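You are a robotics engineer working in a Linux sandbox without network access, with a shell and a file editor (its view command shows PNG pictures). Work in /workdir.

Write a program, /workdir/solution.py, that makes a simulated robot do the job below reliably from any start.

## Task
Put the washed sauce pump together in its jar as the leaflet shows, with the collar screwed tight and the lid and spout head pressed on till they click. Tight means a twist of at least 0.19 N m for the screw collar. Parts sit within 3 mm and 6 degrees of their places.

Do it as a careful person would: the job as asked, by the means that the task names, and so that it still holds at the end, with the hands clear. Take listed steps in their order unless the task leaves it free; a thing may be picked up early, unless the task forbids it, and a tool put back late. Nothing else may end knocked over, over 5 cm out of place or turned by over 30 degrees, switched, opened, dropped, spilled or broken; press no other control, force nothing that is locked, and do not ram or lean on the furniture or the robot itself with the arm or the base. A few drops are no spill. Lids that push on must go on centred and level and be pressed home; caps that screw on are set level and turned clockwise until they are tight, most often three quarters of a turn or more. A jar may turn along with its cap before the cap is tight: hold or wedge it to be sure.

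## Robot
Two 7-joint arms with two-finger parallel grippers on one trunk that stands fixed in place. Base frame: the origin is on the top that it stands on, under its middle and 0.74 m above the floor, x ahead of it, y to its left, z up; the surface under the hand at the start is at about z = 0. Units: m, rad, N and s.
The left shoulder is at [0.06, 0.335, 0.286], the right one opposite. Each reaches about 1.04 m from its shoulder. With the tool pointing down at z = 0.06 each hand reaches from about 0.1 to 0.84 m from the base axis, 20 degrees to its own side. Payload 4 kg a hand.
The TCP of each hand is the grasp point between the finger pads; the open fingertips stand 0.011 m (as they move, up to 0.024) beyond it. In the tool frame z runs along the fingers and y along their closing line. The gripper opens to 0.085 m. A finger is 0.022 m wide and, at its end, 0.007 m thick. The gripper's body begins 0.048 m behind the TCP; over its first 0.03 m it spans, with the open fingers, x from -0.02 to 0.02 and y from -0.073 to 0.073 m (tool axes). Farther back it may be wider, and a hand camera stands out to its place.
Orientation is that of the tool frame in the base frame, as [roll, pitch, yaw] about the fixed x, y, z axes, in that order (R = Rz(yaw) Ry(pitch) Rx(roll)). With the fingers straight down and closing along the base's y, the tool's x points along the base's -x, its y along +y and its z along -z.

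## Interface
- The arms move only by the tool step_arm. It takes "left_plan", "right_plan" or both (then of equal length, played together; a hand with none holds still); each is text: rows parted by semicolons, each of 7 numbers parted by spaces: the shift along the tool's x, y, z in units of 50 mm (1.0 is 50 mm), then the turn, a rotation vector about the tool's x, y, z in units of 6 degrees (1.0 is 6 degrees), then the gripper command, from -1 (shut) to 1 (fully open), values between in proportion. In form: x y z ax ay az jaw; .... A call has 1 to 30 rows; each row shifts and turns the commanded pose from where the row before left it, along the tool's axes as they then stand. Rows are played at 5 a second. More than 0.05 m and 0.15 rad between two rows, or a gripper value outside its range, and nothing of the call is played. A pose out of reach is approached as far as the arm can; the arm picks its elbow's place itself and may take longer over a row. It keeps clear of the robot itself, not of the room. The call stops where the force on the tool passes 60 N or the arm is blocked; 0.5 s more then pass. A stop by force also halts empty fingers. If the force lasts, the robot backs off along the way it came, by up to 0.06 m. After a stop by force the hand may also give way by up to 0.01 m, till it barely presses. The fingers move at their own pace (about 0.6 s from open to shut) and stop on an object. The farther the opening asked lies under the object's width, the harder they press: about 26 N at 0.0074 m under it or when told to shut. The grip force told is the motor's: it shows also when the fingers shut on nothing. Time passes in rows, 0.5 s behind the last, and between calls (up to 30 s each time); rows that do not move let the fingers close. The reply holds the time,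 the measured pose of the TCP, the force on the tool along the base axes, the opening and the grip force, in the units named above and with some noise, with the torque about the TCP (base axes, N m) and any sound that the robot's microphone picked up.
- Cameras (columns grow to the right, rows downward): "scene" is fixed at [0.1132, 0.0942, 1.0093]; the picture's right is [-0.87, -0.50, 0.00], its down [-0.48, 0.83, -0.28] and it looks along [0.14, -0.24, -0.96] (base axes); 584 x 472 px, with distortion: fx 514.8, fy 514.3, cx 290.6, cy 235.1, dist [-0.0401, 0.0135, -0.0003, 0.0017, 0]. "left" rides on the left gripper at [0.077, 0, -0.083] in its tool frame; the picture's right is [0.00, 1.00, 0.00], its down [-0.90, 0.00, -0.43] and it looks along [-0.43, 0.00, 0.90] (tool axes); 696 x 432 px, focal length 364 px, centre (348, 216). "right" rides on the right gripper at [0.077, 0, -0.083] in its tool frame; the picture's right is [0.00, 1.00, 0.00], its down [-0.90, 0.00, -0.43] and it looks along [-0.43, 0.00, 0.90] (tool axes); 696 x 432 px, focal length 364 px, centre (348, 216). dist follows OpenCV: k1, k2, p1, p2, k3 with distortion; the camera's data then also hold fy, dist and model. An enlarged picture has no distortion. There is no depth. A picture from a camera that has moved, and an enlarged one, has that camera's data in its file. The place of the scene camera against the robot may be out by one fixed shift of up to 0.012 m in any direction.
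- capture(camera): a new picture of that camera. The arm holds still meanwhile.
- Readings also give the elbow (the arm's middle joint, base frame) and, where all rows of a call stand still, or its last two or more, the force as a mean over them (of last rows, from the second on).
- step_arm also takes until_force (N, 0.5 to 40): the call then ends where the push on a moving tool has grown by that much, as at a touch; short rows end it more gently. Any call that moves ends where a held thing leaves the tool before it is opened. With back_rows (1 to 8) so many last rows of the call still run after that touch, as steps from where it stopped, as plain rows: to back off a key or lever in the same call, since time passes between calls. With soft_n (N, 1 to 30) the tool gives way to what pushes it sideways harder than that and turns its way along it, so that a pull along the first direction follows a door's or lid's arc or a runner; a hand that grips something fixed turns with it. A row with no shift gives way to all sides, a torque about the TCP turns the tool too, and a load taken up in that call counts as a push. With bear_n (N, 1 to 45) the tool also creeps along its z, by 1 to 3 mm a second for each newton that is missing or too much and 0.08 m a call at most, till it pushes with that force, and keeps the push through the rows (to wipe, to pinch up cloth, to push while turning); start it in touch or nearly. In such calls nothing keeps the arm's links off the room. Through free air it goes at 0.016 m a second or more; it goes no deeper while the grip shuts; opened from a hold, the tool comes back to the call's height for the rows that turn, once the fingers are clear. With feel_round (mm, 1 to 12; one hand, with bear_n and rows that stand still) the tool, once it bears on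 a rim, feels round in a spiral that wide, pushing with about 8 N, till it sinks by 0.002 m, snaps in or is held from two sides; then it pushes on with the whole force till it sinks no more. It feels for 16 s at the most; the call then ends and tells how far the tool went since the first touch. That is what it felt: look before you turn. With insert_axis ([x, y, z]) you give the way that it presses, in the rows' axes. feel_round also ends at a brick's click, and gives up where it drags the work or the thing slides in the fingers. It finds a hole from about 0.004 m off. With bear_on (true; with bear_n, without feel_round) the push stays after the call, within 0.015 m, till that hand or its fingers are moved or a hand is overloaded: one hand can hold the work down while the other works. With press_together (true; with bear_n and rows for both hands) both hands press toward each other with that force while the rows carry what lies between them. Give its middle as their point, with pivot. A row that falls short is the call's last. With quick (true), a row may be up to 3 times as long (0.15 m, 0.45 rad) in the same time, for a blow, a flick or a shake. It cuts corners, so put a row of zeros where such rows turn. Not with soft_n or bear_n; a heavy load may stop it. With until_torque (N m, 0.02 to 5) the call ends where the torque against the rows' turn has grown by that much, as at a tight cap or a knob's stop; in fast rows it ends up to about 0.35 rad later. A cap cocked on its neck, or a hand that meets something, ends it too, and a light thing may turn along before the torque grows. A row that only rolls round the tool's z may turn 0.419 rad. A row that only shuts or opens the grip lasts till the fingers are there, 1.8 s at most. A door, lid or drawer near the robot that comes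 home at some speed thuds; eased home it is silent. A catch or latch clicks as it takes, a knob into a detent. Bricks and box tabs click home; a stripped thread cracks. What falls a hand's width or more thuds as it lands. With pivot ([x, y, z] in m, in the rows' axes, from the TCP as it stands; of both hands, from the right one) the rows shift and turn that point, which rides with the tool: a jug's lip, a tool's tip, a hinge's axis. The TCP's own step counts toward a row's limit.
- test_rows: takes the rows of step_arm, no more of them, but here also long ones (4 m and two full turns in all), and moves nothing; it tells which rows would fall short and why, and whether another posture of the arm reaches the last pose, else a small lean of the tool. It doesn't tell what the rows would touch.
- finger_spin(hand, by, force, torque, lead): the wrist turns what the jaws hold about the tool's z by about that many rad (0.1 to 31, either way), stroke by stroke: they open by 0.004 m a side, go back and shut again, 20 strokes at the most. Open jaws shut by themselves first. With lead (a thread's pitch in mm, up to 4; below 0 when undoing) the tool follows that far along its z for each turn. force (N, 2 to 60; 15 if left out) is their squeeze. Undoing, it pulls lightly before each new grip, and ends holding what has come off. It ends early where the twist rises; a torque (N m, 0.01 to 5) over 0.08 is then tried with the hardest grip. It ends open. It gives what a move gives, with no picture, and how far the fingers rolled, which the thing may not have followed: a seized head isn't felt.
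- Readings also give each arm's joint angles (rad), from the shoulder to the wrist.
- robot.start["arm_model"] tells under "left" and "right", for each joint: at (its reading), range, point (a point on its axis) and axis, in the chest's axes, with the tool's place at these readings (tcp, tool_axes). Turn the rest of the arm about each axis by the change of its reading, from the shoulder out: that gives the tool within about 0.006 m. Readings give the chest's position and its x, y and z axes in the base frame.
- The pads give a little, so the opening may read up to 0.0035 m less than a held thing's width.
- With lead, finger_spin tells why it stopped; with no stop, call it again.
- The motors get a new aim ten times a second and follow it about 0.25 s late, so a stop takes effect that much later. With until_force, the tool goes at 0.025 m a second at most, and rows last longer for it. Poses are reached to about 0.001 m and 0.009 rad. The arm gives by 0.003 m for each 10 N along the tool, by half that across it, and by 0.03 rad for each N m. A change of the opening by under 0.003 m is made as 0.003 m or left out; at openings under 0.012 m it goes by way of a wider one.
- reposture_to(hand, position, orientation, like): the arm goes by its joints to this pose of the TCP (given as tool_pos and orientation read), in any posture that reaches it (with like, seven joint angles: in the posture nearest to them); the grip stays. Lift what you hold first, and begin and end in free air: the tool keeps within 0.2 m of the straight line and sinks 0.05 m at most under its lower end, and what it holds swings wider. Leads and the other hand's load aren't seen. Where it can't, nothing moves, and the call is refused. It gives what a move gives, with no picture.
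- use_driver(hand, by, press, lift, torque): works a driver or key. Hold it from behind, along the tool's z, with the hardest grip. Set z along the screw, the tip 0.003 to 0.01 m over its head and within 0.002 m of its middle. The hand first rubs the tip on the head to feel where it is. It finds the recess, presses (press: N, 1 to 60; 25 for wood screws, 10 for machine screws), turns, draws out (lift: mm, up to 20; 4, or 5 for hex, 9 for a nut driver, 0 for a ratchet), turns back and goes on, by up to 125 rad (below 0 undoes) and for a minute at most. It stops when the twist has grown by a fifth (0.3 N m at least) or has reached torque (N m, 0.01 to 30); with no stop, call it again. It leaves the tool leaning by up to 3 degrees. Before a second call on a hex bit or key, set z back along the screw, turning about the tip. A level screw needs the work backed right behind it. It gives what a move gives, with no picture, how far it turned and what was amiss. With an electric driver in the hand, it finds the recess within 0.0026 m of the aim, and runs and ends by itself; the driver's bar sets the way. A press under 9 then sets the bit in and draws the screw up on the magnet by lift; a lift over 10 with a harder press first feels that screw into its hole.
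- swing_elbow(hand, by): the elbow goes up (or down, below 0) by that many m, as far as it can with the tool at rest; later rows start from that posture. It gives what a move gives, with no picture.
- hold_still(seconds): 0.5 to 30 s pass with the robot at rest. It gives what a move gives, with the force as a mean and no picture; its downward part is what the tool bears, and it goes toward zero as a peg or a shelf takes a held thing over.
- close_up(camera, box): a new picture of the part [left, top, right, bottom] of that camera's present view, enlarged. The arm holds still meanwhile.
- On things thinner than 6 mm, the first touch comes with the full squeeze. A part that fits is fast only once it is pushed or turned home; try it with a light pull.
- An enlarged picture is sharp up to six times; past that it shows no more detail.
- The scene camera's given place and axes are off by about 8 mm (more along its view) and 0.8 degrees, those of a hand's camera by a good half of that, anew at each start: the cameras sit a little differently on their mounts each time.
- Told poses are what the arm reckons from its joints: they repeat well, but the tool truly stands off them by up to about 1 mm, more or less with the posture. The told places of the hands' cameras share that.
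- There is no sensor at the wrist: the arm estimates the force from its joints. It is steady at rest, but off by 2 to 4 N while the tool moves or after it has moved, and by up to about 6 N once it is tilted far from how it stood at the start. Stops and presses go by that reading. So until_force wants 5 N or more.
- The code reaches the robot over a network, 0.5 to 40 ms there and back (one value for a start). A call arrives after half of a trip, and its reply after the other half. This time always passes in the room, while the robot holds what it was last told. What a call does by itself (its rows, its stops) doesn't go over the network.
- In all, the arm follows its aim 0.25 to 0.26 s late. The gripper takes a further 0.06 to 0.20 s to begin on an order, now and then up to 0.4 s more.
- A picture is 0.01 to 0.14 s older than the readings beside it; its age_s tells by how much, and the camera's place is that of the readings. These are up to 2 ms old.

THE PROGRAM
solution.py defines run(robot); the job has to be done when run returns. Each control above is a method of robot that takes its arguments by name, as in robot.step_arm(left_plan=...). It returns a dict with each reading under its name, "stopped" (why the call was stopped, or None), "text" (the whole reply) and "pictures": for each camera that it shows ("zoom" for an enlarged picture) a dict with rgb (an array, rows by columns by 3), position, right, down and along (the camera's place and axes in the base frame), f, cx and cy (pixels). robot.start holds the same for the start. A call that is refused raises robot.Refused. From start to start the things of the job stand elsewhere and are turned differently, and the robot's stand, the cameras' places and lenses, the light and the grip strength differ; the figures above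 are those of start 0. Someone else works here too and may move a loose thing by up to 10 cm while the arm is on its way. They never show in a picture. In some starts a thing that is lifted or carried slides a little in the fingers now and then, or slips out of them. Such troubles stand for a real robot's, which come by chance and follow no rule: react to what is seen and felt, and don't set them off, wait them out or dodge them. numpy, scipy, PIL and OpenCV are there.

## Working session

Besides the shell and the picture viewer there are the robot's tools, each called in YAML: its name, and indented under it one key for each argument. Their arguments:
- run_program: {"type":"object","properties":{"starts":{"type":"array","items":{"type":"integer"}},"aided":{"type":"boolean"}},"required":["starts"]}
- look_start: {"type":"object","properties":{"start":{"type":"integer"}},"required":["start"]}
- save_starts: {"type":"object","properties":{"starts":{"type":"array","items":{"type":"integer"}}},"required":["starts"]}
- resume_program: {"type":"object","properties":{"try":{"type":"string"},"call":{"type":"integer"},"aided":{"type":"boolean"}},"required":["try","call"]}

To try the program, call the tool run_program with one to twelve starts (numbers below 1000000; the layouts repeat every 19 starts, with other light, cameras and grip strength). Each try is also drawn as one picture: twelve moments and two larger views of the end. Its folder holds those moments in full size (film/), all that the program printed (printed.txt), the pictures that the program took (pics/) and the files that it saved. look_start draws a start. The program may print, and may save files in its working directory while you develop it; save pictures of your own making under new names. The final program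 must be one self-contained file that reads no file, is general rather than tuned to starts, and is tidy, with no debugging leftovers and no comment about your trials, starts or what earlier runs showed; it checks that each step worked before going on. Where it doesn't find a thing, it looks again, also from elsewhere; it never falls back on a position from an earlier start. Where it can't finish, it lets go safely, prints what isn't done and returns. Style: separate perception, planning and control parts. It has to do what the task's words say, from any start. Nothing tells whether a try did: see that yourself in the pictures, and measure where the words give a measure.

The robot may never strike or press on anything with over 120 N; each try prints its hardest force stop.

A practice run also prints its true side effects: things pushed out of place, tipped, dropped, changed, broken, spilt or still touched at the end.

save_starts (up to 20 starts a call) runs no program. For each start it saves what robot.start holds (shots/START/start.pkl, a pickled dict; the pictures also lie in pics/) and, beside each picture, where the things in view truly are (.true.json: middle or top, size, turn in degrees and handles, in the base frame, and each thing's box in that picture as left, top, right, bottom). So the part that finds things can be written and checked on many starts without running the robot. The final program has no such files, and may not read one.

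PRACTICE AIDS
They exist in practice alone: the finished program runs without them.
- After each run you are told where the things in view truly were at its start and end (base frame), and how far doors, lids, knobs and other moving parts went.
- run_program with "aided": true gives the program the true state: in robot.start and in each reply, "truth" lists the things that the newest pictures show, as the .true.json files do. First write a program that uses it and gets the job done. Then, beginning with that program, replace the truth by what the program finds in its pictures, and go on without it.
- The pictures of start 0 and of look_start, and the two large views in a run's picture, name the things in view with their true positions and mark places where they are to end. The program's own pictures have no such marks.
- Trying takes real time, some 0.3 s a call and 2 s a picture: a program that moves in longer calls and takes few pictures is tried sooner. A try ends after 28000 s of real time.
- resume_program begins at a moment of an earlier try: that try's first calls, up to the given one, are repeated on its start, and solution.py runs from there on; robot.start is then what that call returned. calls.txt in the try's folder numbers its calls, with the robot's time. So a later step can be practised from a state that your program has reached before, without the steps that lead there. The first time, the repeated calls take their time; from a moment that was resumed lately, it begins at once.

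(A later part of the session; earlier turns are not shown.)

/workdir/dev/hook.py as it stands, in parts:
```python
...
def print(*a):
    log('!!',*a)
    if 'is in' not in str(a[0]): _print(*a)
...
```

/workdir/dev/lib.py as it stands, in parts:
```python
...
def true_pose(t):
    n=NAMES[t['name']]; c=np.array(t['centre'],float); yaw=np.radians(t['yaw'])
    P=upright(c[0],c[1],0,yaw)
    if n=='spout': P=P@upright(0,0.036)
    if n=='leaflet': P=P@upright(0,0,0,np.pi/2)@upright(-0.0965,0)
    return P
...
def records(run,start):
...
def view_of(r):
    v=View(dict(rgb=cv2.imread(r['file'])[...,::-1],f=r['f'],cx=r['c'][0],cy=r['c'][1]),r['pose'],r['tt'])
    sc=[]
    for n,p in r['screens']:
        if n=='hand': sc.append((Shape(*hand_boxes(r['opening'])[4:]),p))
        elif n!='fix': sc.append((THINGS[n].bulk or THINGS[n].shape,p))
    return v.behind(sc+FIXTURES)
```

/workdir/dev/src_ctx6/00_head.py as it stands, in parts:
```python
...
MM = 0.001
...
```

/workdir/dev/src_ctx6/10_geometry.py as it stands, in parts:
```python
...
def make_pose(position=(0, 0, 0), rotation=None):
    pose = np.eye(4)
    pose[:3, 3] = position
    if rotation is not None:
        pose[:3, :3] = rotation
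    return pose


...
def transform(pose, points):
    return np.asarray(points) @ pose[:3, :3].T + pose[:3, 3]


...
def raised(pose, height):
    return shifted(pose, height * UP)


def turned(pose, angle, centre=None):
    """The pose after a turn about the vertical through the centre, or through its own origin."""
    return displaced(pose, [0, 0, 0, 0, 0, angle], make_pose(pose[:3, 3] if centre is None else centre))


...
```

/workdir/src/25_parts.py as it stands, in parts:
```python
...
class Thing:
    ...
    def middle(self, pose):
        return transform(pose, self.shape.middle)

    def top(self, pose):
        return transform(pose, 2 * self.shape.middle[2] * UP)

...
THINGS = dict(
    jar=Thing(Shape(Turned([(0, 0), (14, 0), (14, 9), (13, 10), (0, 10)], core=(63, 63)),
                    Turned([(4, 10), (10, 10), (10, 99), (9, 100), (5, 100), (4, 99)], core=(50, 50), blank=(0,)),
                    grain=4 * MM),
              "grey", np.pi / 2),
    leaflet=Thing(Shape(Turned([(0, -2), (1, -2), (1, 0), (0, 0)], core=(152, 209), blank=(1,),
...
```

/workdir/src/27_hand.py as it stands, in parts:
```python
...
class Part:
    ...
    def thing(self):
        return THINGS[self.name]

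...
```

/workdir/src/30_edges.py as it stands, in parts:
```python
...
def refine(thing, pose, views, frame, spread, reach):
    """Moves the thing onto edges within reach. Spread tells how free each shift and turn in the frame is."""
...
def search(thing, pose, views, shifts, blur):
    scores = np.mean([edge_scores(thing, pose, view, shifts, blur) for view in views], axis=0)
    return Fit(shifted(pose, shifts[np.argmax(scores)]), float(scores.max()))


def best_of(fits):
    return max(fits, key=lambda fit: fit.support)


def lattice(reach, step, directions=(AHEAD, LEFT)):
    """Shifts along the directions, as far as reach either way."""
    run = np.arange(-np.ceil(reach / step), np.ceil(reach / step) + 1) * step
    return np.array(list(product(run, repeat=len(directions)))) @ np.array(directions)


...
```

View /workdir/v/ov.png

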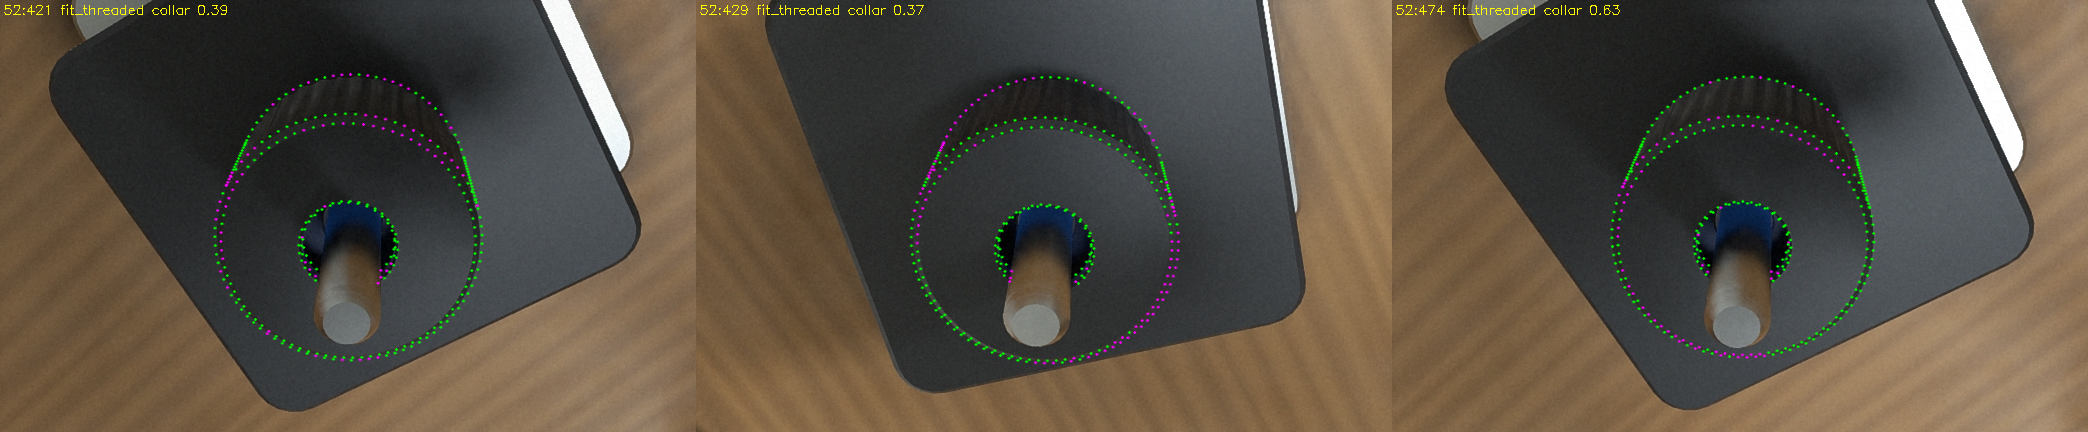

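```bash
cd /workdir && cat dev/lib.py dev/spy.py | head -220; cat src/25_parts.py
```

```text
import glob,pickle,sys,time,json,os
_src=''.join(open(f).read() for f in sorted(glob.glob('/workdir/src/*.py')))
exec(compile(_src,'all','exec'))
np.set_printoptions(precision=4, suppress=True, linewidth=200)
NAMES={'sauce jar':'jar','pump barrel':'barrel','valve ball':'ball','pump spring':'spring','pump plunger':'plunger','guide bush':'bush','portion ring':'ring','jar lid':'lid','screw collar':'collar','spout head':'spout','ball rest':'rest','leaflet':'leaflet'}
def true_pose(t):
    n=NAMES[t['name']]; c=np.array(t['centre'],float); yaw=np.radians(t['yaw'])
    P=upright(c[0],c[1],0,yaw)
    if n=='spout': P=P@upright(0,0.036)
    if n=='leaflet': P=P@upright(0,0,0,np.pi/2)@upright(-0.0965,0)
    return P
def load(s,run='006'):
    T,recs=pickle.load(open(glob.glob(f'/workdir/runs/{run}_start{s}/recs.pkl')[0],'rb'))
    for r in recs: r['rgb']=cv2.imdecode(r['rgb'],1)
    return {NAMES[k]:true_pose(v) for k,v in T.items()},recs
def loadpic(f):
    p=json.load(open(f[:-4]+'.json')); p['rgb']=cv2.imread(f)[...,::-1].copy(); return p
def draw(view,items,scale=1,gain=1.0,spacing=1.2e-3):
    im=np.clip(view.picture.rgb[...,::-1]*gain,0,255).astype(np.uint8).copy()
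    if scale!=1: im=cv2.resize(im,None,fx=scale,fy=scale,interpolation=cv2.INTER_CUBIC)
    for shape,pose in items:
        m=match_edges(shape,pose,view,0.4e-3,spacing)
        if not len(m.points): continue
        px=(view.project(transform(pose,m.points))+0.5)*scale-0.5
        for p,w in zip(px,m.weights):
            cv2.circle(im,tuple(np.rint(p*16).astype(int)),12,(0,255,0) if w>0.4 else (255,0,255),-1,cv2.LINE_AA,4)
    return im
def tile(ims,cols):
    ims=list(ims); H=max(i.shape[0] for i in ims);W=max(i.shape[1] for i in ims)
    ims=[cv2.copyMakeBorder(i,0,H-i.shape[0],0,W-i.shape[1],0) for i in ims]
    while len(ims)%cols: ims.append(np.zeros_like(ims[0]))
    return np.vstack([np.hstack(ims[i:i+cols]) for i in range(0,len(ims),cols)])

a_=0.4458
MOUNT0=make_pose([0.077,0,-0.083],np.column_stack([[0,1,0],[-np.cos(a_),0,-np.sin(a_)],[-np.sin(a_),0,np.cos(a_)]]))
def records(run,start):
    d=glob.glob(f'/workdir/runs/*{run}_start{start}')[0]
    calls=[int(l.split()[0]) for l in open(d+'/calls.txt') if l.split()[-1] in('capture','close_up')]
    pics=sorted((f for f in glob.glob(d+'/pics/*.png') if not os.path.basename(f).startswith('000')),key=lambda f:int(os.path.basename(f).split('_')[0]))
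    m=dict(zip(calls,pics)); recs=pickle.load(open(d+'/fits.pkl','rb'))
    for r in recs: r['file']=m.get(r['pic'])
    if len(calls)!=len(pics):
        J=[(f,json.load(open(f[:-4]+'.json'))) for f in pics]
        for r in recs:
            c=[(np.linalg.norm(j['position']-r['pose'][:3,3])+1e-5*abs(int(os.path.basename(f).split('_')[0])-1.1*r['pic'])+np.linalg.norm(j['right']-r['pose'][:3,0])/10,f) for f,j in J if abs(j['f']-r['f'])<.06 and abs(j['cx']-r['c'][0])<.06 and abs(j['cy']-r['c'][1])<.06]
            r['file']=min(c)[1] if c and min(c)[0]<.02 else None
    return recs
def view_of(r):
    v=View(dict(rgb=cv2.imread(r['file'])[...,::-1],f=r['f'],cx=r['c'][0],cy=r['c'][1]),r['pose'],r['tt'])
    sc=[]
    for n,p in r['screens']:
        if n=='hand': sc.append((Shape(*hand_boxes(r['opening'])[4:]),p))
        elif n!='fix': sc.append((THINGS[n].bulk or THINGS[n].shape,p))
    return v.behind(sc+FIXTURES)
import pickle, time as _time
np.set_printoptions(precision=4, suppress=True, linewidth=200)
NAMES={'sauce jar':'jar','pump barrel':'barrel','valve ball':'ball','pump spring':'spring','pump plunger':'plunger','guide bush':'bush','portion ring':'ring','jar lid':'lid','screw collar':'collar','spout head':'spout','ball rest':'rest','leaflet':'leaflet'}
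LOG=open('log.txt','w')
def log(*a): LOG.write(' '.join(map(str,a))+'\n'); LOG.flush()
class Spy:
    """Logs every call."""
    def __init__(s,robot):
        s._r=robot; s.start=robot.start; s.Refused=robot.Refused; s.T={}; s.n=0; s.npic=0; s.watch=[]; s.note(robot.start); s.t=0; s.h=None; s.side='left'
    def note(s,r):
        t=r.get('truth')
        if t is None: return
        if isinstance(t,dict): t=t.get('things',t)
        for x in t:
            n=NAMES[x['name']]; o=s.T.get(n); s.T[n]=x
            if o and n not in s.watch and (np.linalg.norm(np.subtract(o['centre'],x['centre']))>0.0015 or abs(o['tilt']-x['tilt'])>1 or (n in('jar','lid','spout','collar') and abs(o['yaw']-x['yaw'])>1)):
                log('      ** moved',n,o['centre'],o['yaw'],o['tilt'],'->',x['centre'],x['yaw'],x['tilt'])
    def inhand(s,r):
        n=s.watch[0]; t=r.get('truth'); side=getattr(s,'side','left')
        if t is None: return
        if isinstance(t,dict): t=t.get('things',t)
        t=[x for x in t if NAMES[x['name']]==n]
        if not t: return
        t=t[0]; o=s.T.get(n)
        if r[side+'_grasp_force']>5 and r[side+'_opening']>0.004:
            R=Rotation.from_euler('xyz',r[side+'_orientation']).as_matrix(); h=R.T@(np.array(t['centre'])-r[side+'_tool_pos'])*1e3
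            if getattr(s,'h',None) is not None and (np.linalg.norm(h-s.h[0])>1.9 or (abs(t['tilt']-s.h[1])>1 and n!='ball')): log('      ** slid',n,np.round(h-s.h[0],1),'tilt',s.h[1],t['tilt'],'Fz',r[side+'_force'][2],'z',r[side+'_tool_pos'][2]); s.h=None
            if getattr(s,'h',None) is None: s.h=(h,t['tilt'])
        else:
            s.h=None
            if o and np.linalg.norm(np.subtract(o['centre'],t['centre'])[:2])>0.0025: log('      ** shifted',n,o['centre'],o['yaw'],'->',t['centre'],t['yaw'],t['tilt'],'tool',r[side+'_tool_pos'])
    def __getattr__(s,name):
        def call(**kw):
            s.n+=1
            r=getattr(s._r,name)(**kw)
            if s.watch and name in('step_arm','reposture_to'): s.inhand(r)
            side=kw.get('hand') or ('left' if 'left_plan' in kw else 'right' if 'right_plan' in kw else None)
            if side: s.side=side
            side=getattr(s,'side','left')
            if name not in('capture','close_up','test_rows'):
                extra=[l for l in r['text'].split('\n') if not l.startswith(('left_','right_','chest','time','left joints','right joints','stopped in','head pan'))]
                opts={k:v for k,v in kw.items() if k not in('left_plan','right_plan','hand','position','orientation','like','seconds')}
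                f=lambda v,k=1,d=1:' '.join(f'{x*k:.{d}f}' for x in v)
                tr=' '.join(f"{n}:{f(s.T[n]['centre'],1e3,0)} y{s.T[n]['yaw']:.0f} t{s.T[n]['tilt']}" for n in s.watch if n in s.T)
                s.note(r)
                tr=' '.join(f"{n}:{f(s.T[n]['centre'],1e3,0)} y{s.T[n]['yaw']:.0f} t{s.T[n]['tilt']}" for n in s.watch if n in s.T)
                log(f"  {s.n} {name[:4]} {side[0]} t{r['time']:.1f} p {f(r[side+'_tool_pos'],1e3)} F {f(r[side+'_force'])} Tz {r[side+'_ft_torque'][2]:.3f} w {r[side+'_opening']*1e3:.1f} g {r[side+'_grasp_force']:.0f}"+(f" ELBOW y {r[side+'_elbow'][1]:.2f} j {f(r[side+'_joint angles'],1,2)}" if abs(r[side+'_elbow'][1])>0.5 or abs(r[side+'_joint angles'][4])>1.8 or abs(r[side+'_joint angles'][6])>2.8 else ''),opts or '',tr,'STOP '+('touch' if 'changed by as much' in r['stopped'] else r['stopped'][:110]) if r['stopped'] else '',' | '.join(extra))
            else: s.note(r); s.npic=s.n
            return r
        return call

# ======================================================================================
# The things of the job. Each has its origin under its axis, where it meets the table when it stands.
# ======================================================================================

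@dataclass
class Thing:
    """What a thing looks like, and how it can lie on the table."""
    shape: Shape
    colour: str
    period: float = 0.0     # the turn after which it looks the same when it stands; 0 where it is round
    falls: tuple = ()       # the other ways in which it comes to rest, as degrees about its y and then its x axis
    swing: float = np.pi    # how far it may stand turned
    bulk: Shape = None      # what it hides of other things, where its shape has gaps
    sure: float = 0.6       # the support that leaves no doubt about a fit

    @cached_property
    def lies(self):
        """Its poses at rest, the standing one first."""
        return [self.shape.resting(Rotation.from_euler("yx", fall, degrees=True).as_matrix())
                for fall in ((0, 0), *self.falls)]

    @cached_property
    def leanings(self):
        """Its poses with all the tilts that it can have when something props it up."""
        step = np.clip(0.015 / self.shape.radius, 0.2, 0.4)
        most = np.pi if len(self.lies) > 1 else 0.7
        spins = np.arange(0, self.period, max(2 * step, self.period / 6)) if self.period else [0]
        return [self.shape.resting(turn(tilt * LEFT) @ turn(spin * UP))
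                for tilt in np.arange(step, most, step) for spin in spins]

    @property
    def credible(self):
        """The least support with which a fit is believed."""
        return 0.75 * self.sure

    @property
    def coarse_step(self):
        """The step at which a wide view is searched for it."""
        return float(np.clip(self.shape.radius / 9, 2.5 * MM, 8 * MM))

    def middle(self, pose):
        return transform(pose, self.shape.middle)

    def top(self, pose):
        return transform(pose, 2 * self.shape.middle[2] * UP)

    def on_table(self, pose):
        """The pose in which it would come to rest on the table, straight under the given one."""
        axis = pose[:3, 2]
        tilt = min(map(tilt_of, self.lies), key=lambda tilt: abs(tilt - tilt_of(pose)))
        rotation = turn((tilt - tilt_of(pose)) * unit(np.cross(UP, axis))) @ pose[:3, :3]
        return shifted(self.shape.resting(rotation), self.middle(pose) * (1, 1, 0))


def lying_along(start, direction):
    """A frame at start (in mm) whose z axis runs in the given direction of the y-z plane."""
    return make_pose(np.array(start) * MM, turn([np.arctan2(-direction[0], direction[1]), 0, 0]))


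ON_SIDE, OVERTURNED = (90, 0), (180, 0)
THINGS = dict(
    jar=Thing(Shape(Turned([(0, 0), (14, 0), (14, 9), (13, 10), (0, 10)], core=(63, 63)),
                    Turned([(4, 10), (10, 10), (10, 99), (9, 100), (5, 100), (4, 99)], core=(50, 50), blank=(0,)),
                    grain=4 * MM),
              "grey", np.pi / 2),
    leaflet=Thing(Shape(Turned([(0, -2), (1, -2), (1, 0), (0, 0)], core=(152, 209), blank=(1,),
                               frame=make_pose((0.0765, 0, 0.1335), turn([0, -np.radians(60), 0]))), grain=0.012),
                  "grey", 2 * np.pi, swing=0.4),
    lid=Thing(Shape(Turned([(0, 8), (11, 8), (11, 12), (9, 14), (0, 14)], core=(50, 50), hole=16.3),
                    Turned([(1, 0), (3.5, 0), (3.5, 8), (1, 8)], core=(50, 50)),
                    Turned([(16.3, 8), (22.2, 8), (22.2, 14), (22.2, 33), (21.2, 34), (18.3, 34), (16.3, 32)],
                           blank=(0, 1))),
              "grey", np.pi / 2, ((65, 0),)),
    spout=Thing(Shape(Turned([(8.6, 0), (18, 0), (19, 1), (19, 30), (17, 32), (0, 32), (0, 14), (6, 14), (6, 2.5)]),
                      Turned([(0, 0), (5.2, 0), (5.2, 60), (0, 60)], frame=lying_along((0, -18, 22), (-1, 0)),
                             blank=(1, 2)),
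                      Turned([(0, 0), (5.2, 0), (5.2, 13), (0, 13)], frame=lying_along((0, -80.5, 20), (-0.45, -0.9)),
                             blank=(1,))),
                "red", 2 * np.pi, ((90, 9), (-90, 9), OVERTURNED)),
    bush=Thing(Shape(Turned([(8.6, 0), (11.4, 0), (12.4, 1), (12.4, 8), (20.4, 8), (20.4, 16.6), (20, 17),
                             (6.8, 17), (6.4, 16.6), (6.4, 2.2)])),
               "blue", 0, (ON_SIDE, OVERTURNED)),
    ring=Thing(Shape(Turned([(8.6, 0), (13.5, 0), (13.9, 0.4), (13.9, 15.6), (13.5, 16), (8.6, 16),
                             (6.7, 14.1), (6.7, 1.9)])),
               "yellow", 0, (ON_SIDE,)),
    collar=Thing(Shape(Turned([(23, 0), (28, 0), (28, 34.5), (26.5, 36), (10.3, 36), (9.8, 35.5), (9.8, 32),
                               (23, 32)])),
                 "grey", 0, (ON_SIDE, OVERTURNED)),
    barrel=Thing(Shape(Turned([(0, 0), (13, 0), (16, 3), (16, 114), (21, 114), (21, 121.6), (20.6, 122),
                               (15, 122), (13, 120), (13, 10), (0, 10)], blank=(9,))),
                 "grey", 0, ((87.5, 0),)),
    rest=Thing(Shape(Turned([(0, 0), (1, 0), (1, 10), (0, 10)], core=(24, 24)),
                     Turned([(5.5, 10), (9.3, 10), (9.3, 20), (5.5, 20)], blank=(0,))),
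               "plain", np.pi / 2),
    spring=Thing(Shape(Coil(11, 1, [(0, 1), (1, 3), (9, 55), (10, 57)])), "grey", 2 * np.pi, (ON_SIDE,),
                 bulk=Shape(Turned([(10, 0), (12, 0), (12, 58), (10, 58)])), sure=0.42),
    plunger=Thing(Shape(Turned([(0, 0), (10.4, 0), (12.4, 2), (12.4, 16), (6, 16), (6, 94.2), (4.2, 96), (0, 96)])),
                  "plain", 0, ((94.7, 0),), sure=0.55),
    ball=Thing(Shape(Sphere(9)), "plain"),
)

POST = Shape(Turned([(0, 0), (52, 0), (52, 300), (0, 300)]), grain=0.01)
TRUNK = Shape(Turned([(0, 0), (65, 0), (65, 300), (0, 300)]), grain=0.01)
FIXTURES = [(POST, upright(0.06, 0.335)), (POST, upright(0.06, -0.335)), (TRUNK, upright(0, 0))]
```

```bash
cd /workdir && cat dev/hook.py; cat dev/t26.py; ls runs | awk -F_ '{print $1}' | sort | uniq -c | tail -14
```

```text
# ---- development hooks: logging and comparison with the truth ----
import traceback
_S={}; EMPTY_LOOK=False
def _tr(name):
    R=_S['robot']; t=R.T.get(name)
    return t
def _err(name,pose):
    t=_tr(name)
    if t is None or pose is None: return ''
    th=THINGS[name]; c=th.middle(pose)
    if name=='leaflet': c=transform(pose,[0.0965,0,0.1325])
    e=(c-np.array(t['centre']))*1e3; s=f" err {e[0]:.1f} {e[1]:.1f} {e[2]:.1f} tilt {np.degrees(tilt_of(pose)):.1f}/{t['tilt']}"
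    if th.period and name!='spring': s+=f" dyaw {np.degrees(wrap(yaw_of(pose)-np.radians(t['yaw']+(90 if name=='leaflet' else 0)),th.period)):.1f}"
    return s
def _name(thing): return next(n for n,t in THINGS.items() if t is thing)
_depth=[0]; _recs=[]
def _keep(kind,name,view,pose,fit,extra=None):
    sc=[(next((n for n,t in THINGS.items() if t.shape is sh or t.bulk is sh),'fix' if sh in(POST,TRUNK) else 'hand'),p) for sh,p in view.screens]
    _recs.append(dict(kind=kind,name=name,pic=getattr(view,'pic',None),pose=view.pose,f=view.focal,c=view.centre+.5,tt=getattr(view,'tt',0),screens=sc,opening=getattr(view,'opening',None),guess=pose,fit=(fit.pose,fit.support) if fit else None,truth=_tr(name) if name else None,extra=extra))
def _wrap_fit(fn):
    def f(thing,guess,view,*a):
        _depth[0]+=1; t0=_time.process_time()
        try: r=fn(thing,guess,view,*a)
        finally: _depth[0]-=1
        if not _depth[0]:
            n=_name(thing); d=(thing.middle(r.pose)-thing.middle(guess))*1e3
            views=view if isinstance(view,list) else [view]; view=views[-1]
            for v in views[:-1]: _keep('first',n,v,guess,r,a)
            log(f"   F {fn.__name__} {n} pic {view.pic} sup {r.support:.2f} d {d[0]:.1f} {d[1]:.1f} {d[2]:.1f}{_err(n,r.pose)} cpu {_time.process_time()-t0:.1f}")
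            _keep(fn.__name__,n,view,guess,r,a)
        return r
    return f
def _wrap_quiet(fn,show):
    def f(*a):
        _depth[0]+=1; t0=_time.process_time()
        try: r=fn(*a)
        finally: _depth[0]-=1
        if not _depth[0]: log('   F',fn.__name__,show(a,r),f'cpu {_time.process_time()-t0:.1f}')
        return r
    return f
fit_resting=_wrap_fit(fit_resting); fit_held=_wrap_fit(fit_held); fit_loose=_wrap_fit(fit_loose); fit_threaded=_wrap_fit(fit_threaded)
scan=_wrap_quiet(scan,lambda a,r:f"{_name(a[0])} views {len(a[2])} "+' ; '.join(f'{x.support:.2f}'+(_err(_name(a[0]),x.pose) or str(x.pose[:3,3])) for x in r[:2]))
rate=_wrap_quiet(rate,lambda a,r:f"{_name(a[0])} "+(f'{r.support:.2f}' if r else '-'))
calibrate=_wrap_quiet(calibrate,lambda a,r:f"n {len(a[2])} sup {r[1].support:.2f} shift {r[0][:3,3]*1e3} rot {rotvec_of(r[0][:3,:3])*1e3}{_err('jar',r[1].pose)}")
_cal=calibrate
def calibrate(thing,guess,views):
    r=_cal(thing,guess,views)
    for v in views: _keep('calib','jar',v.corrected(r[0]),guess,r[1],r[0])
    return r
face_label=_wrap_quiet(face_label,lambda a,r:f"yaw {np.degrees(yaw_of(r)):.1f} true {(_tr('jar') or {}).get('yaw')}")
_plan=lambda a,r:f"{a[0].name} NONE of {len(a[2])}" if r is None else f"{a[0].name} {r[0].side} pitch {np.arccos(min(-r[0].tool[2,2],1)):.2f}/{np.arccos(min(-r[1][2,2],1)):.2f} cost {r[0].cost:.2f} open {r[0].opening:.3f} to {r[1][:3,3]}"
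plan_insertion=_wrap_quiet(plan_insertion,_plan); plan_righting=_wrap_quiet(plan_righting,_plan); plan_shift=_wrap_quiet(plan_shift,_plan)
_cd=covers_dark
def covers_dark(barrel,view,radius,height):
    def b(radius,height):
        circle=np.array([radius*heading(a)+height*UP for a in np.linspace(0,2*np.pi,48)]); return np.median(sample(view.picture.rgb,view.project(transform(barrel,circle))[None]))
    log(f'   F bore pic {view.pic} ball {b(.004,.006)/b(.013,.1):.2f} spring {b(.0113,.026)/b(.013,.1):.2f}'); _keep('bore','barrel',view,barrel,None)
    return _cd(barrel,view,radius,height)
_pf=Bench.past_fingers
def _past(self,view):
    view.pic=_S['robot'].npic; view.opening=self.arm.opening; view.tt=self.cameras[self.side].table_tint; v=_pf(self,view)
    if abs(view.focal-self.cameras[self.side].lens.focal)<1: _keep('wide',None,v,None,None,dict(_S['robot'].T))
    return v
Bench.past_fingers=_past
_inst=Assembly.install
def _install(self,part):
    log('==',part.name,f'real {_time.time()-_S["t0"]:.0f} cpu {_time.process_time():.0f}'); _S['robot'].watch=[part.name]; _S['asm']=self
    if part.name=='ball' and EMPTY_LOOK:
        keep=self.bench.poses.get('ball'); self.bench.poses['ball']=self.bench.poses['barrel']; log('EMPTY',self.bench.look_along_axis(part,self.arm.roll) is not None); self.bench.poses['ball']=keep
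    return _inst(self,part)
Assembly.install=_install
_press=Assembly.press
def _pr(self,part,force):
    h=_press(self,part,force); log(f'   F felt {part.name} force {force} off {(h-part.home)*1e3:.1f}'); return h
Assembly.press=_pr
_print=print
def print(*a):
    log('!!',*a)
    if 'is in' not in str(a[0]): _print(*a)
_run=run
def run(robot):
    _S['robot']=R=Spy(robot); _S['t0']=_time.time(); log('== survey')
    try: _run(R)
    except Exception: _print(traceback.format_exc()[-900:]); log(traceback.format_exc())
    log('== end',f'real {_time.time()-_S["t0"]:.0f} cpu {_time.process_time():.0f}')
    pickle.dump(_recs,open('fits.pkl','wb'))
from lib import *
# replays all two-view fits of some runs
mod,rem=int(sys.argv[1]),int(sys.argv[2]); k=0
for a in sys.argv[3:]:
    run,start=a.split(':'); recs=[r for r in records(run,start) if r['kind'] in('first','fit_loose')]; seen={}
    for r1,r2 in zip(recs[::2],recs[1::2]):
        if not(r1['file'] and r2['file'] and r1['truth']): continue
        th=THINGS[r1['name']]; c=np.array(r1['truth']['centre']); off=np.linalg.norm(th.middle(r1['guess'])-c)>0.03
        key=(r1['name'],tuple(c),off); seen[key]=seen.get(key,0)+1
        if seen[key]>3: continue
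        k+=1
        if k%mod!=rem: continue
        V=[view_of(r1),view_of(r2)]; t0=time.process_time(); f=fit_loose(th,r1['guess'],V,0.015)
        print(a,r1['pic'],r2['pic'],r1['name'],'FALSE' if off else '',f"old {r2['fit'][1]:.2f} new {f.support:.2f} err",np.round((th.middle(f.pose)-c)*1e3,1),f"tilt {np.degrees(tilt_of(f.pose)):.0f}/{r1['truth']['tilt']} cpu {time.process_time()-t0:.1f}",flush=True)
      2 016
      3 017
      3 018
      1 019
     12 020
      8 021
      1 022
      1 023
      6 024
      1 025
      1 026
      8 027
      1 028
      8 029
```

```bash
cd /workdir && export OMP_NUM_THREADS=1 && cat > dev/t29.py <<'EOF'
from lib import *
# replays all fit_threaded of some runs
def v2(thing, guess, view, rise):
    angles = np.linspace(-0.3, 0.3, 13) if thing.period else [0]
    rough = [best_of(search(thing, raised(turned(guess, angle), height), [view], lattice(MM, MM), MM) for angle in angles)
             for height in np.arange(0, rise, 2 * MM)]
    spread = (0.5 * MM, 0.5 * MM, 5 * MM, 0.02, 0.02, 0.2)
    return best_of(refine(thing, fit.pose, [view], make_pose(thing.top(fit.pose)), spread, 2 * MM)
                   for fit in sorted(rough, key=lambda fit: -fit.support)[:4])
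mod,rem=int(sys.argv[1]),int(sys.argv[2]); k=0
for run in sys.argv[3:]:
  for d in sorted(glob.glob(f'/workdir/runs/{run}_start*')):
    start=d.split('start')[-1]; k+=1
    if k%mod!=rem or not os.path.exists(d+'/fits.pkl'): continue
    for r in records(run,start):
        if r['kind']!='fit_threaded' or not r['file'] or not r['truth']: continue
        th=THINGS[r['name']]; c=np.array(r['truth']['centre']); V=view_of(r)
        if r['name']=='spout': c=true_pose(r['truth'])[:3,3]+[0,0,c[2]]; 
        out=[]
        for fn in (fit_threaded,v2):
            f=fn(th,r['guess'],V,*r['extra']); m=transform(f.pose,th.shape.middle*(0,0,1)) if r['name']=='spout' else th.middle(f.pose)
            out.append(f"{f.support:.2f} {np.round((m-c)*1e3,1)}")
        print(run,start,r['pic'],r['name'],' | '.join(out),r['truth']['tilt'],flush=True)
EOF
cd dev && (python3 t29.py 2 0 020 021 024 027 029 > /tmp/a.txt & python3 t29.py 2 1 020 021 024 027 029 > /tmp/b.txt; wait); cat /tmp/a.txt /tmp/b.txt | wc -l; cat /tmp/a.txt /tmp/b.txt | grep collar | sort -k5 -n | head -50
```

```text
196
029 52 429 collar 0.37 [-0.3 -0.4  3.6] | 0.57 [0.4 0.6 0.7] 0
029 52 421 collar 0.39 [ 0.9 -0.4  3.4] | 0.64 [0.2 0.4 0.6] 0
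024 34 733 collar 0.45 [0.5 0.8 1.8] | 0.52 [ 0.   0.1 -0.2] 0
027 37 634 collar 0.45 [-0.2  0.8  1.4] | 0.53 [-0.6 -0.1 -1.3] 0
024 41 465 collar 0.55 [-0.2 -0.   0.2] | 0.55 [-0.2 -0.   0.2] 0
027 39 615 collar 0.62 [ 0.3 -0.5  1.7] | 0.62 [ 0.3 -0.5  1.7] 0
027 43 776 collar 0.62 [-0.1  0.3 -0.6] | 0.62 [-0.1  0.3 -0.7] 0
021 35 605 collar 0.63 [ 0.  -0.2  1.1] | 0.64 [-0.1 -0.   0.6] 0
024 39 2010 collar 0.63 [-0.2 -0.1  0.6] | 0.63 [-0.2 -0.1  0.6] 0
029 48 390 collar 0.63 [0.  0.8 0.1] | 0.63 [0.  0.8 0.1] 0
029 52 474 collar 0.63 [-0.5  0.8  0.8] | 0.63 [-0.5  0.8  0.8] 0
027 46 652 collar 0.65 [0.2 1.  0.5] | 0.65 [0.1 1.  0.5] 0
027 45 746 collar 0.67 [-0.2  0.1  0.1] | 0.67 [-0.2  0.1  0.1] 0
029 53 390 collar 0.67 [0.5 0.1 0.3] | 0.67 [0.4 0.1 0.2] 0
029 54 405 collar 0.69 [ 0.1 -0.2  0.8] | 0.70 [ 0.  -0.1  0.7] 0
029 49 409 collar 0.70 [0.6 1.  0.7] | 0.70 [0.5 1.  0.7] 0
029 50 492 collar 0.71 [ 0.2 -0.2  1.3] | 0.73 [-0.3  0.1 -0.1] 0
020 38 408 collar 0.73 [-0.4  0.2  0.7] | 0.73 [-0.4  0.2  0.6] 0
024 36 591 collar 0.73 [-0.3  0.4 -0.7] | 0.74 [-0.6  0.5 -1.3] 0
029 51 391 collar 0.73 [ 0.1  1.1 -0.9] | 0.73 [ 0.1  1.1 -1. ] 0
029 55 433 collar 0.75 [-0.4  0.2 -1.1] | 0.75 [-0.4  0.3 -1.2] 0
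027 47 803 collar 0.82 [ 0.  -0.5 -0.6] | 0.82 [-0.  -0.5 -0.7] 0
```

```bash
cd /workdir && for n in lid barrel plunger bush ring spout; do echo "== $n"; cat /tmp/a.txt /tmp/b.txt | grep " $n " | sort -k5 -n | head -9; done; cat /tmp/a.txt /tmp/b.txt | grep spout | tail -20
```

```text
== lid
024 41 149 lid 0.66 [0.1 0.4 1.9] | 0.72 [-0.3 -0.3  0.5] 0
027 46 177 lid 0.69 [0.5 0.6 0.5] | 0.69 [0.5 0.6 0.5] 0
021 37 160 lid 0.70 [-0.2  0.3 -1.3] | 0.70 [-0.2  0.3 -1.3] 0
024 37 155 lid 0.70 [-0.3  0.2 -0.9] | 0.70 [-0.3  0.2 -0.9] 0
020 30 143 lid 0.71 [0.1 0.6 0.8] | 0.71 [0.1 0.6 0.8] 0
021 41 146 lid 0.72 [-0.4 -0.1  0.5] | 0.72 [-0.4 -0.1  0.5] 0
020 38 170 lid 0.73 [-0.1  0.2  0.9] | 0.74 [-0.1  0.2  0.8] 0
021 34 154 lid 0.73 [ 0.4  0.1 -0.6] | 0.73 [ 0.4  0.1 -0.6] 0
021 35 171 lid 0.73 [ 0.1 -0.2  0.6] | 0.73 [ 0.1 -0.2  0.6] 0
== barrel
024 37 262 barrel 0.80 [0.1 0.8 1.9] | 0.87 [-0.1  0.5 -0.2] 0
029 51 197 barrel 0.83 [0.8 0.  1.2] | 0.86 [1.5 0.5 0.5] 0
021 39 222 barrel 0.84 [ 0.8 -0.2  0.9] | 0.85 [0.7 0.8 2.6] 0
029 54 199 barrel 0.84 [ 1.1 -1.   2.1] | 0.84 [ 1.  -1.   3.3] 0
024 39 222 barrel 0.85 [0.6 1.2 2.3] | 0.85 [0.7 1.3 2.4] 0
027 39 233 barrel 0.85 [1.  1.  2.1] | 0.85 [1.  1.  2.1] 0
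027 43 267 barrel 0.85 [1.9 0.5 0.7] | 0.85 [1.1 1.1 1.6] 0
029 48 197 barrel 0.85 [ 0.9 -0.6  1.2] | 0.85 [ 0.9 -0.6  1.2] 0
029 49 197 barrel 0.85 [0.6 0.4 0.6] | 0.86 [0.4 1.7 2.9] 0
== plunger
027 39 536 plunger 0.70 [ 0.6 -0.4  0.8] | 0.71 [ 0.7 -0.2  1.5] 0
024 39 470 plunger 0.71 [-0.1 -0.   0.8] | 0.71 [-0.1 -0.   0.8] 0
027 47 684 plunger 0.72 [-0.3 -0.   1. ] | 0.73 [-0.2 -0.   1. ] 0
021 35 483 plunger 0.73 [ 0.5 -0.2  1.3] | 0.73 [ 0.6 -0.3  1.4] 0
029 48 311 plunger 0.73 [1.  0.4 0.3] | 0.73 [1.  0.4 0.4] 0
027 43 600 plunger 0.74 [ 0.7 -0.8 -0.1] | 0.74 [ 0.7 -0.8 -0.1] 0
029 54 325 plunger 0.74 [-0.1  0.5  1.1] | 0.74 [-0.1  0.5  1.1] 0
029 49 330 plunger 0.75 [-0.5  0.3  0.8] | 0.75 [-0.5  0.3  0.8] 0
029 51 312 plunger 0.75 [ 0.6 -0.4 -0.2] | 0.75 [ 0.6 -0.4 -0.2] 0
== bush
027 47 723 bush 0.65 [0.8 1.3 3.1] | 0.75 [-0.3  0.4  0.1] 0
024 34 684 bush 0.69 [0.7 1.2 3.7] | 0.77 [-0.   0.3  1.2] 0
024 39 1859 bush 0.69 [0.5 0.  1. ] | 0.79 [0.9 0.8 3.3] 0
020 33 344 bush 0.70 [0.9 1.4 4.9] | 0.80 [0.2 0.8 3.3] 0
027 39 575 bush 0.72 [-0.3  0.   0.3] | 0.78 [-0.1  0.3  1.2] 0
029 48 350 bush 0.72 [0.8 0.  0.2] | 0.73 [0.9 0.1 0.4] 0
029 54 365 bush 0.73 [1.  0.5 0.9] | 0.74 [1.  0.5 1. ] 0
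021 35 568 bush 0.77 [-0.1  0.4  0.5] | 0.79 [0.5 0.6 1.8] 0
027 43 710 bush 0.77 [ 1.1 -0.3 -0.3] | 0.78 [ 1.5 -0.2  0.8] 0
== ring
027 39 681 ring 0.79 [0.4 0.7 1.9] | 0.79 [0.4 0.7 2. ] 0
024 39 2227 ring 0.80 [0.4 0.1 2.5] | 0.81 [0.5 0.2 2.8] 0
029 51 457 ring 0.80 [0.6 0.4 0.8] | 0.81 [0.6 0.4 0.8] 0
027 43 871 ring 0.82 [0.8 0.2 0.9] | 0.82 [0.8 0.2 0.9] 180
029 48 457 ring 0.84 [1.3 0.5 2.7] | 0.84 [1.3 0.5 2.7] 0
029 54 471 ring 0.85 [0.9 0.6 2.4] | 0.86 [1.2 0.8 3.3] 0
029 49 476 ring 0.86 [ 0.4 -0.4  2.7] | 0.86 [ 0.4 -0.4  2.7] 0
024 41 531 ring 0.87 [ 0.6 -0.5  2.1] | 0.89 [ 0.8 -0.3  2.8] 0
027 45 811 ring 0.87 [0.6 0.5 1.4] | 0.87 [0.7 0.6 1.9] 0
== spout
029 51 511 spout 0.58 [-0.4  0.9 -0.9] | 0.58 [-0.4  0.9 -0.9] 0
029 48 504 spout 0.59 [ 0.5 -0.5 -1.1] | 0.59 [ 0.4 -0.5 -1.1] 1
024 41 579 spout 0.61 [ 0.7 -0.   2.7] | 0.61 [ 0.7 -0.   2.7] 4
027 45 865 spout 0.61 [ 0.4 -0.1 -0.5] | 0.64 [-0.4 -0.3 -1.8] 0
024 36 699 spout 0.62 [-0.2  0.  -0.2] | 0.62 [-0.2  0.  -0.2] 3
027 37 803 spout 0.62 [ 0.1  0.  -1.7] | 0.62 [ 0.1  0.  -1.7] 1
029 54 532 spout 0.62 [ 0.6 -0.1  0.3] | 0.62 [0.7 0.  0.6] 0
021 35 719 spout 0.63 [0.8 0.2 1.8] | 0.63 [0.8 0.2 1.8] 1
027 37 815 spout 0.63 [ 0.  -0.1 -1.8] | 0.63 [ 0.  -0.1 -1.8] 0
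024 39 2287 spout 0.68 [ 0.  -0.2 -0.7] | 0.69 [-0.4 -0.3 -1.5] 0
024 39 2307 spout 0.68 [0.2 0.3 0.7] | 0.68 [0.2 0.3 0.7] 1
024 39 2327 spout 0.73 [ 0.   0.  -1.2] | 0.73 [ 0.   0.  -1.2] 1
027 37 803 spout 0.62 [ 0.1  0.  -1.7] | 0.62 [ 0.1  0.  -1.7] 1
027 37 815 spout 0.63 [ 0.  -0.1 -1.8] | 0.63 [ 0.  -0.1 -1.8] 0
027 46 883 spout 0.68 [ 0.   0.8 -0.4] | 0.68 [ 0.   0.8 -0.4] 1
027 46 895 spout 0.74 [ 0.1  0.8 -0.2] | 0.74 [ 0.1  0.8 -0. ] 0
029 48 504 spout 0.59 [ 0.5 -0.5 -1.1] | 0.59 [ 0.4 -0.5 -1.1] 1
029 48 516 spout 0.65 [ 0.6 -0.4 -0.3] | 0.65 [ 0.6 -0.4 -0.3] 1
029 50 610 spout 0.67 [-0.6 -0.9 -0.9] | 0.67 [-0.6 -0.9 -0.9] 0
029 50 622 spout 0.73 [-0.6 -0.8  0.1] | 0.73 [-0.6 -0.8  0.1] 0
029 52 588 spout 0.73 [-0.5  0.6  0.3] | 0.73 [-0.5  0.6  0.3] 1
029 52 600 spout 0.70 [-0.3 -0.4 -0.4] | 0.70 [-0.3 -0.4 -0.4] 0
029 52 620 spout 0.67 [ 0.4 -0.2 -0.6] | 0.67 [ 0.4 -0.2 -0.6] 0
029 52 641 spout 0.67 [ 0.1  0.  -0.6] | 0.67 [ 0.1  0.  -0.6] 1
029 52 662 spout 0.71 [-0.5  0.2 -0.9] | 0.71 [-0.5  0.2 -0.9] 1
029 54 520 spout 0.66 [ 0.1 -0.4  0.1] | 0.66 [ 0.1 -0.4  0.1] 1
029 54 532 spout 0.62 [ 0.6 -0.1  0.3] | 0.62 [0.7 0.  0.6] 0
029 54 553 spout 0.65 [ 0.5 -0.7  0.1] | 0.65 [ 0.5 -0.7  0.1] 0
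029 54 574 spout 0.67 [ 0.5 -1.  -0.4] | 0.67 [ 0.5 -1.  -0.4] 1
```

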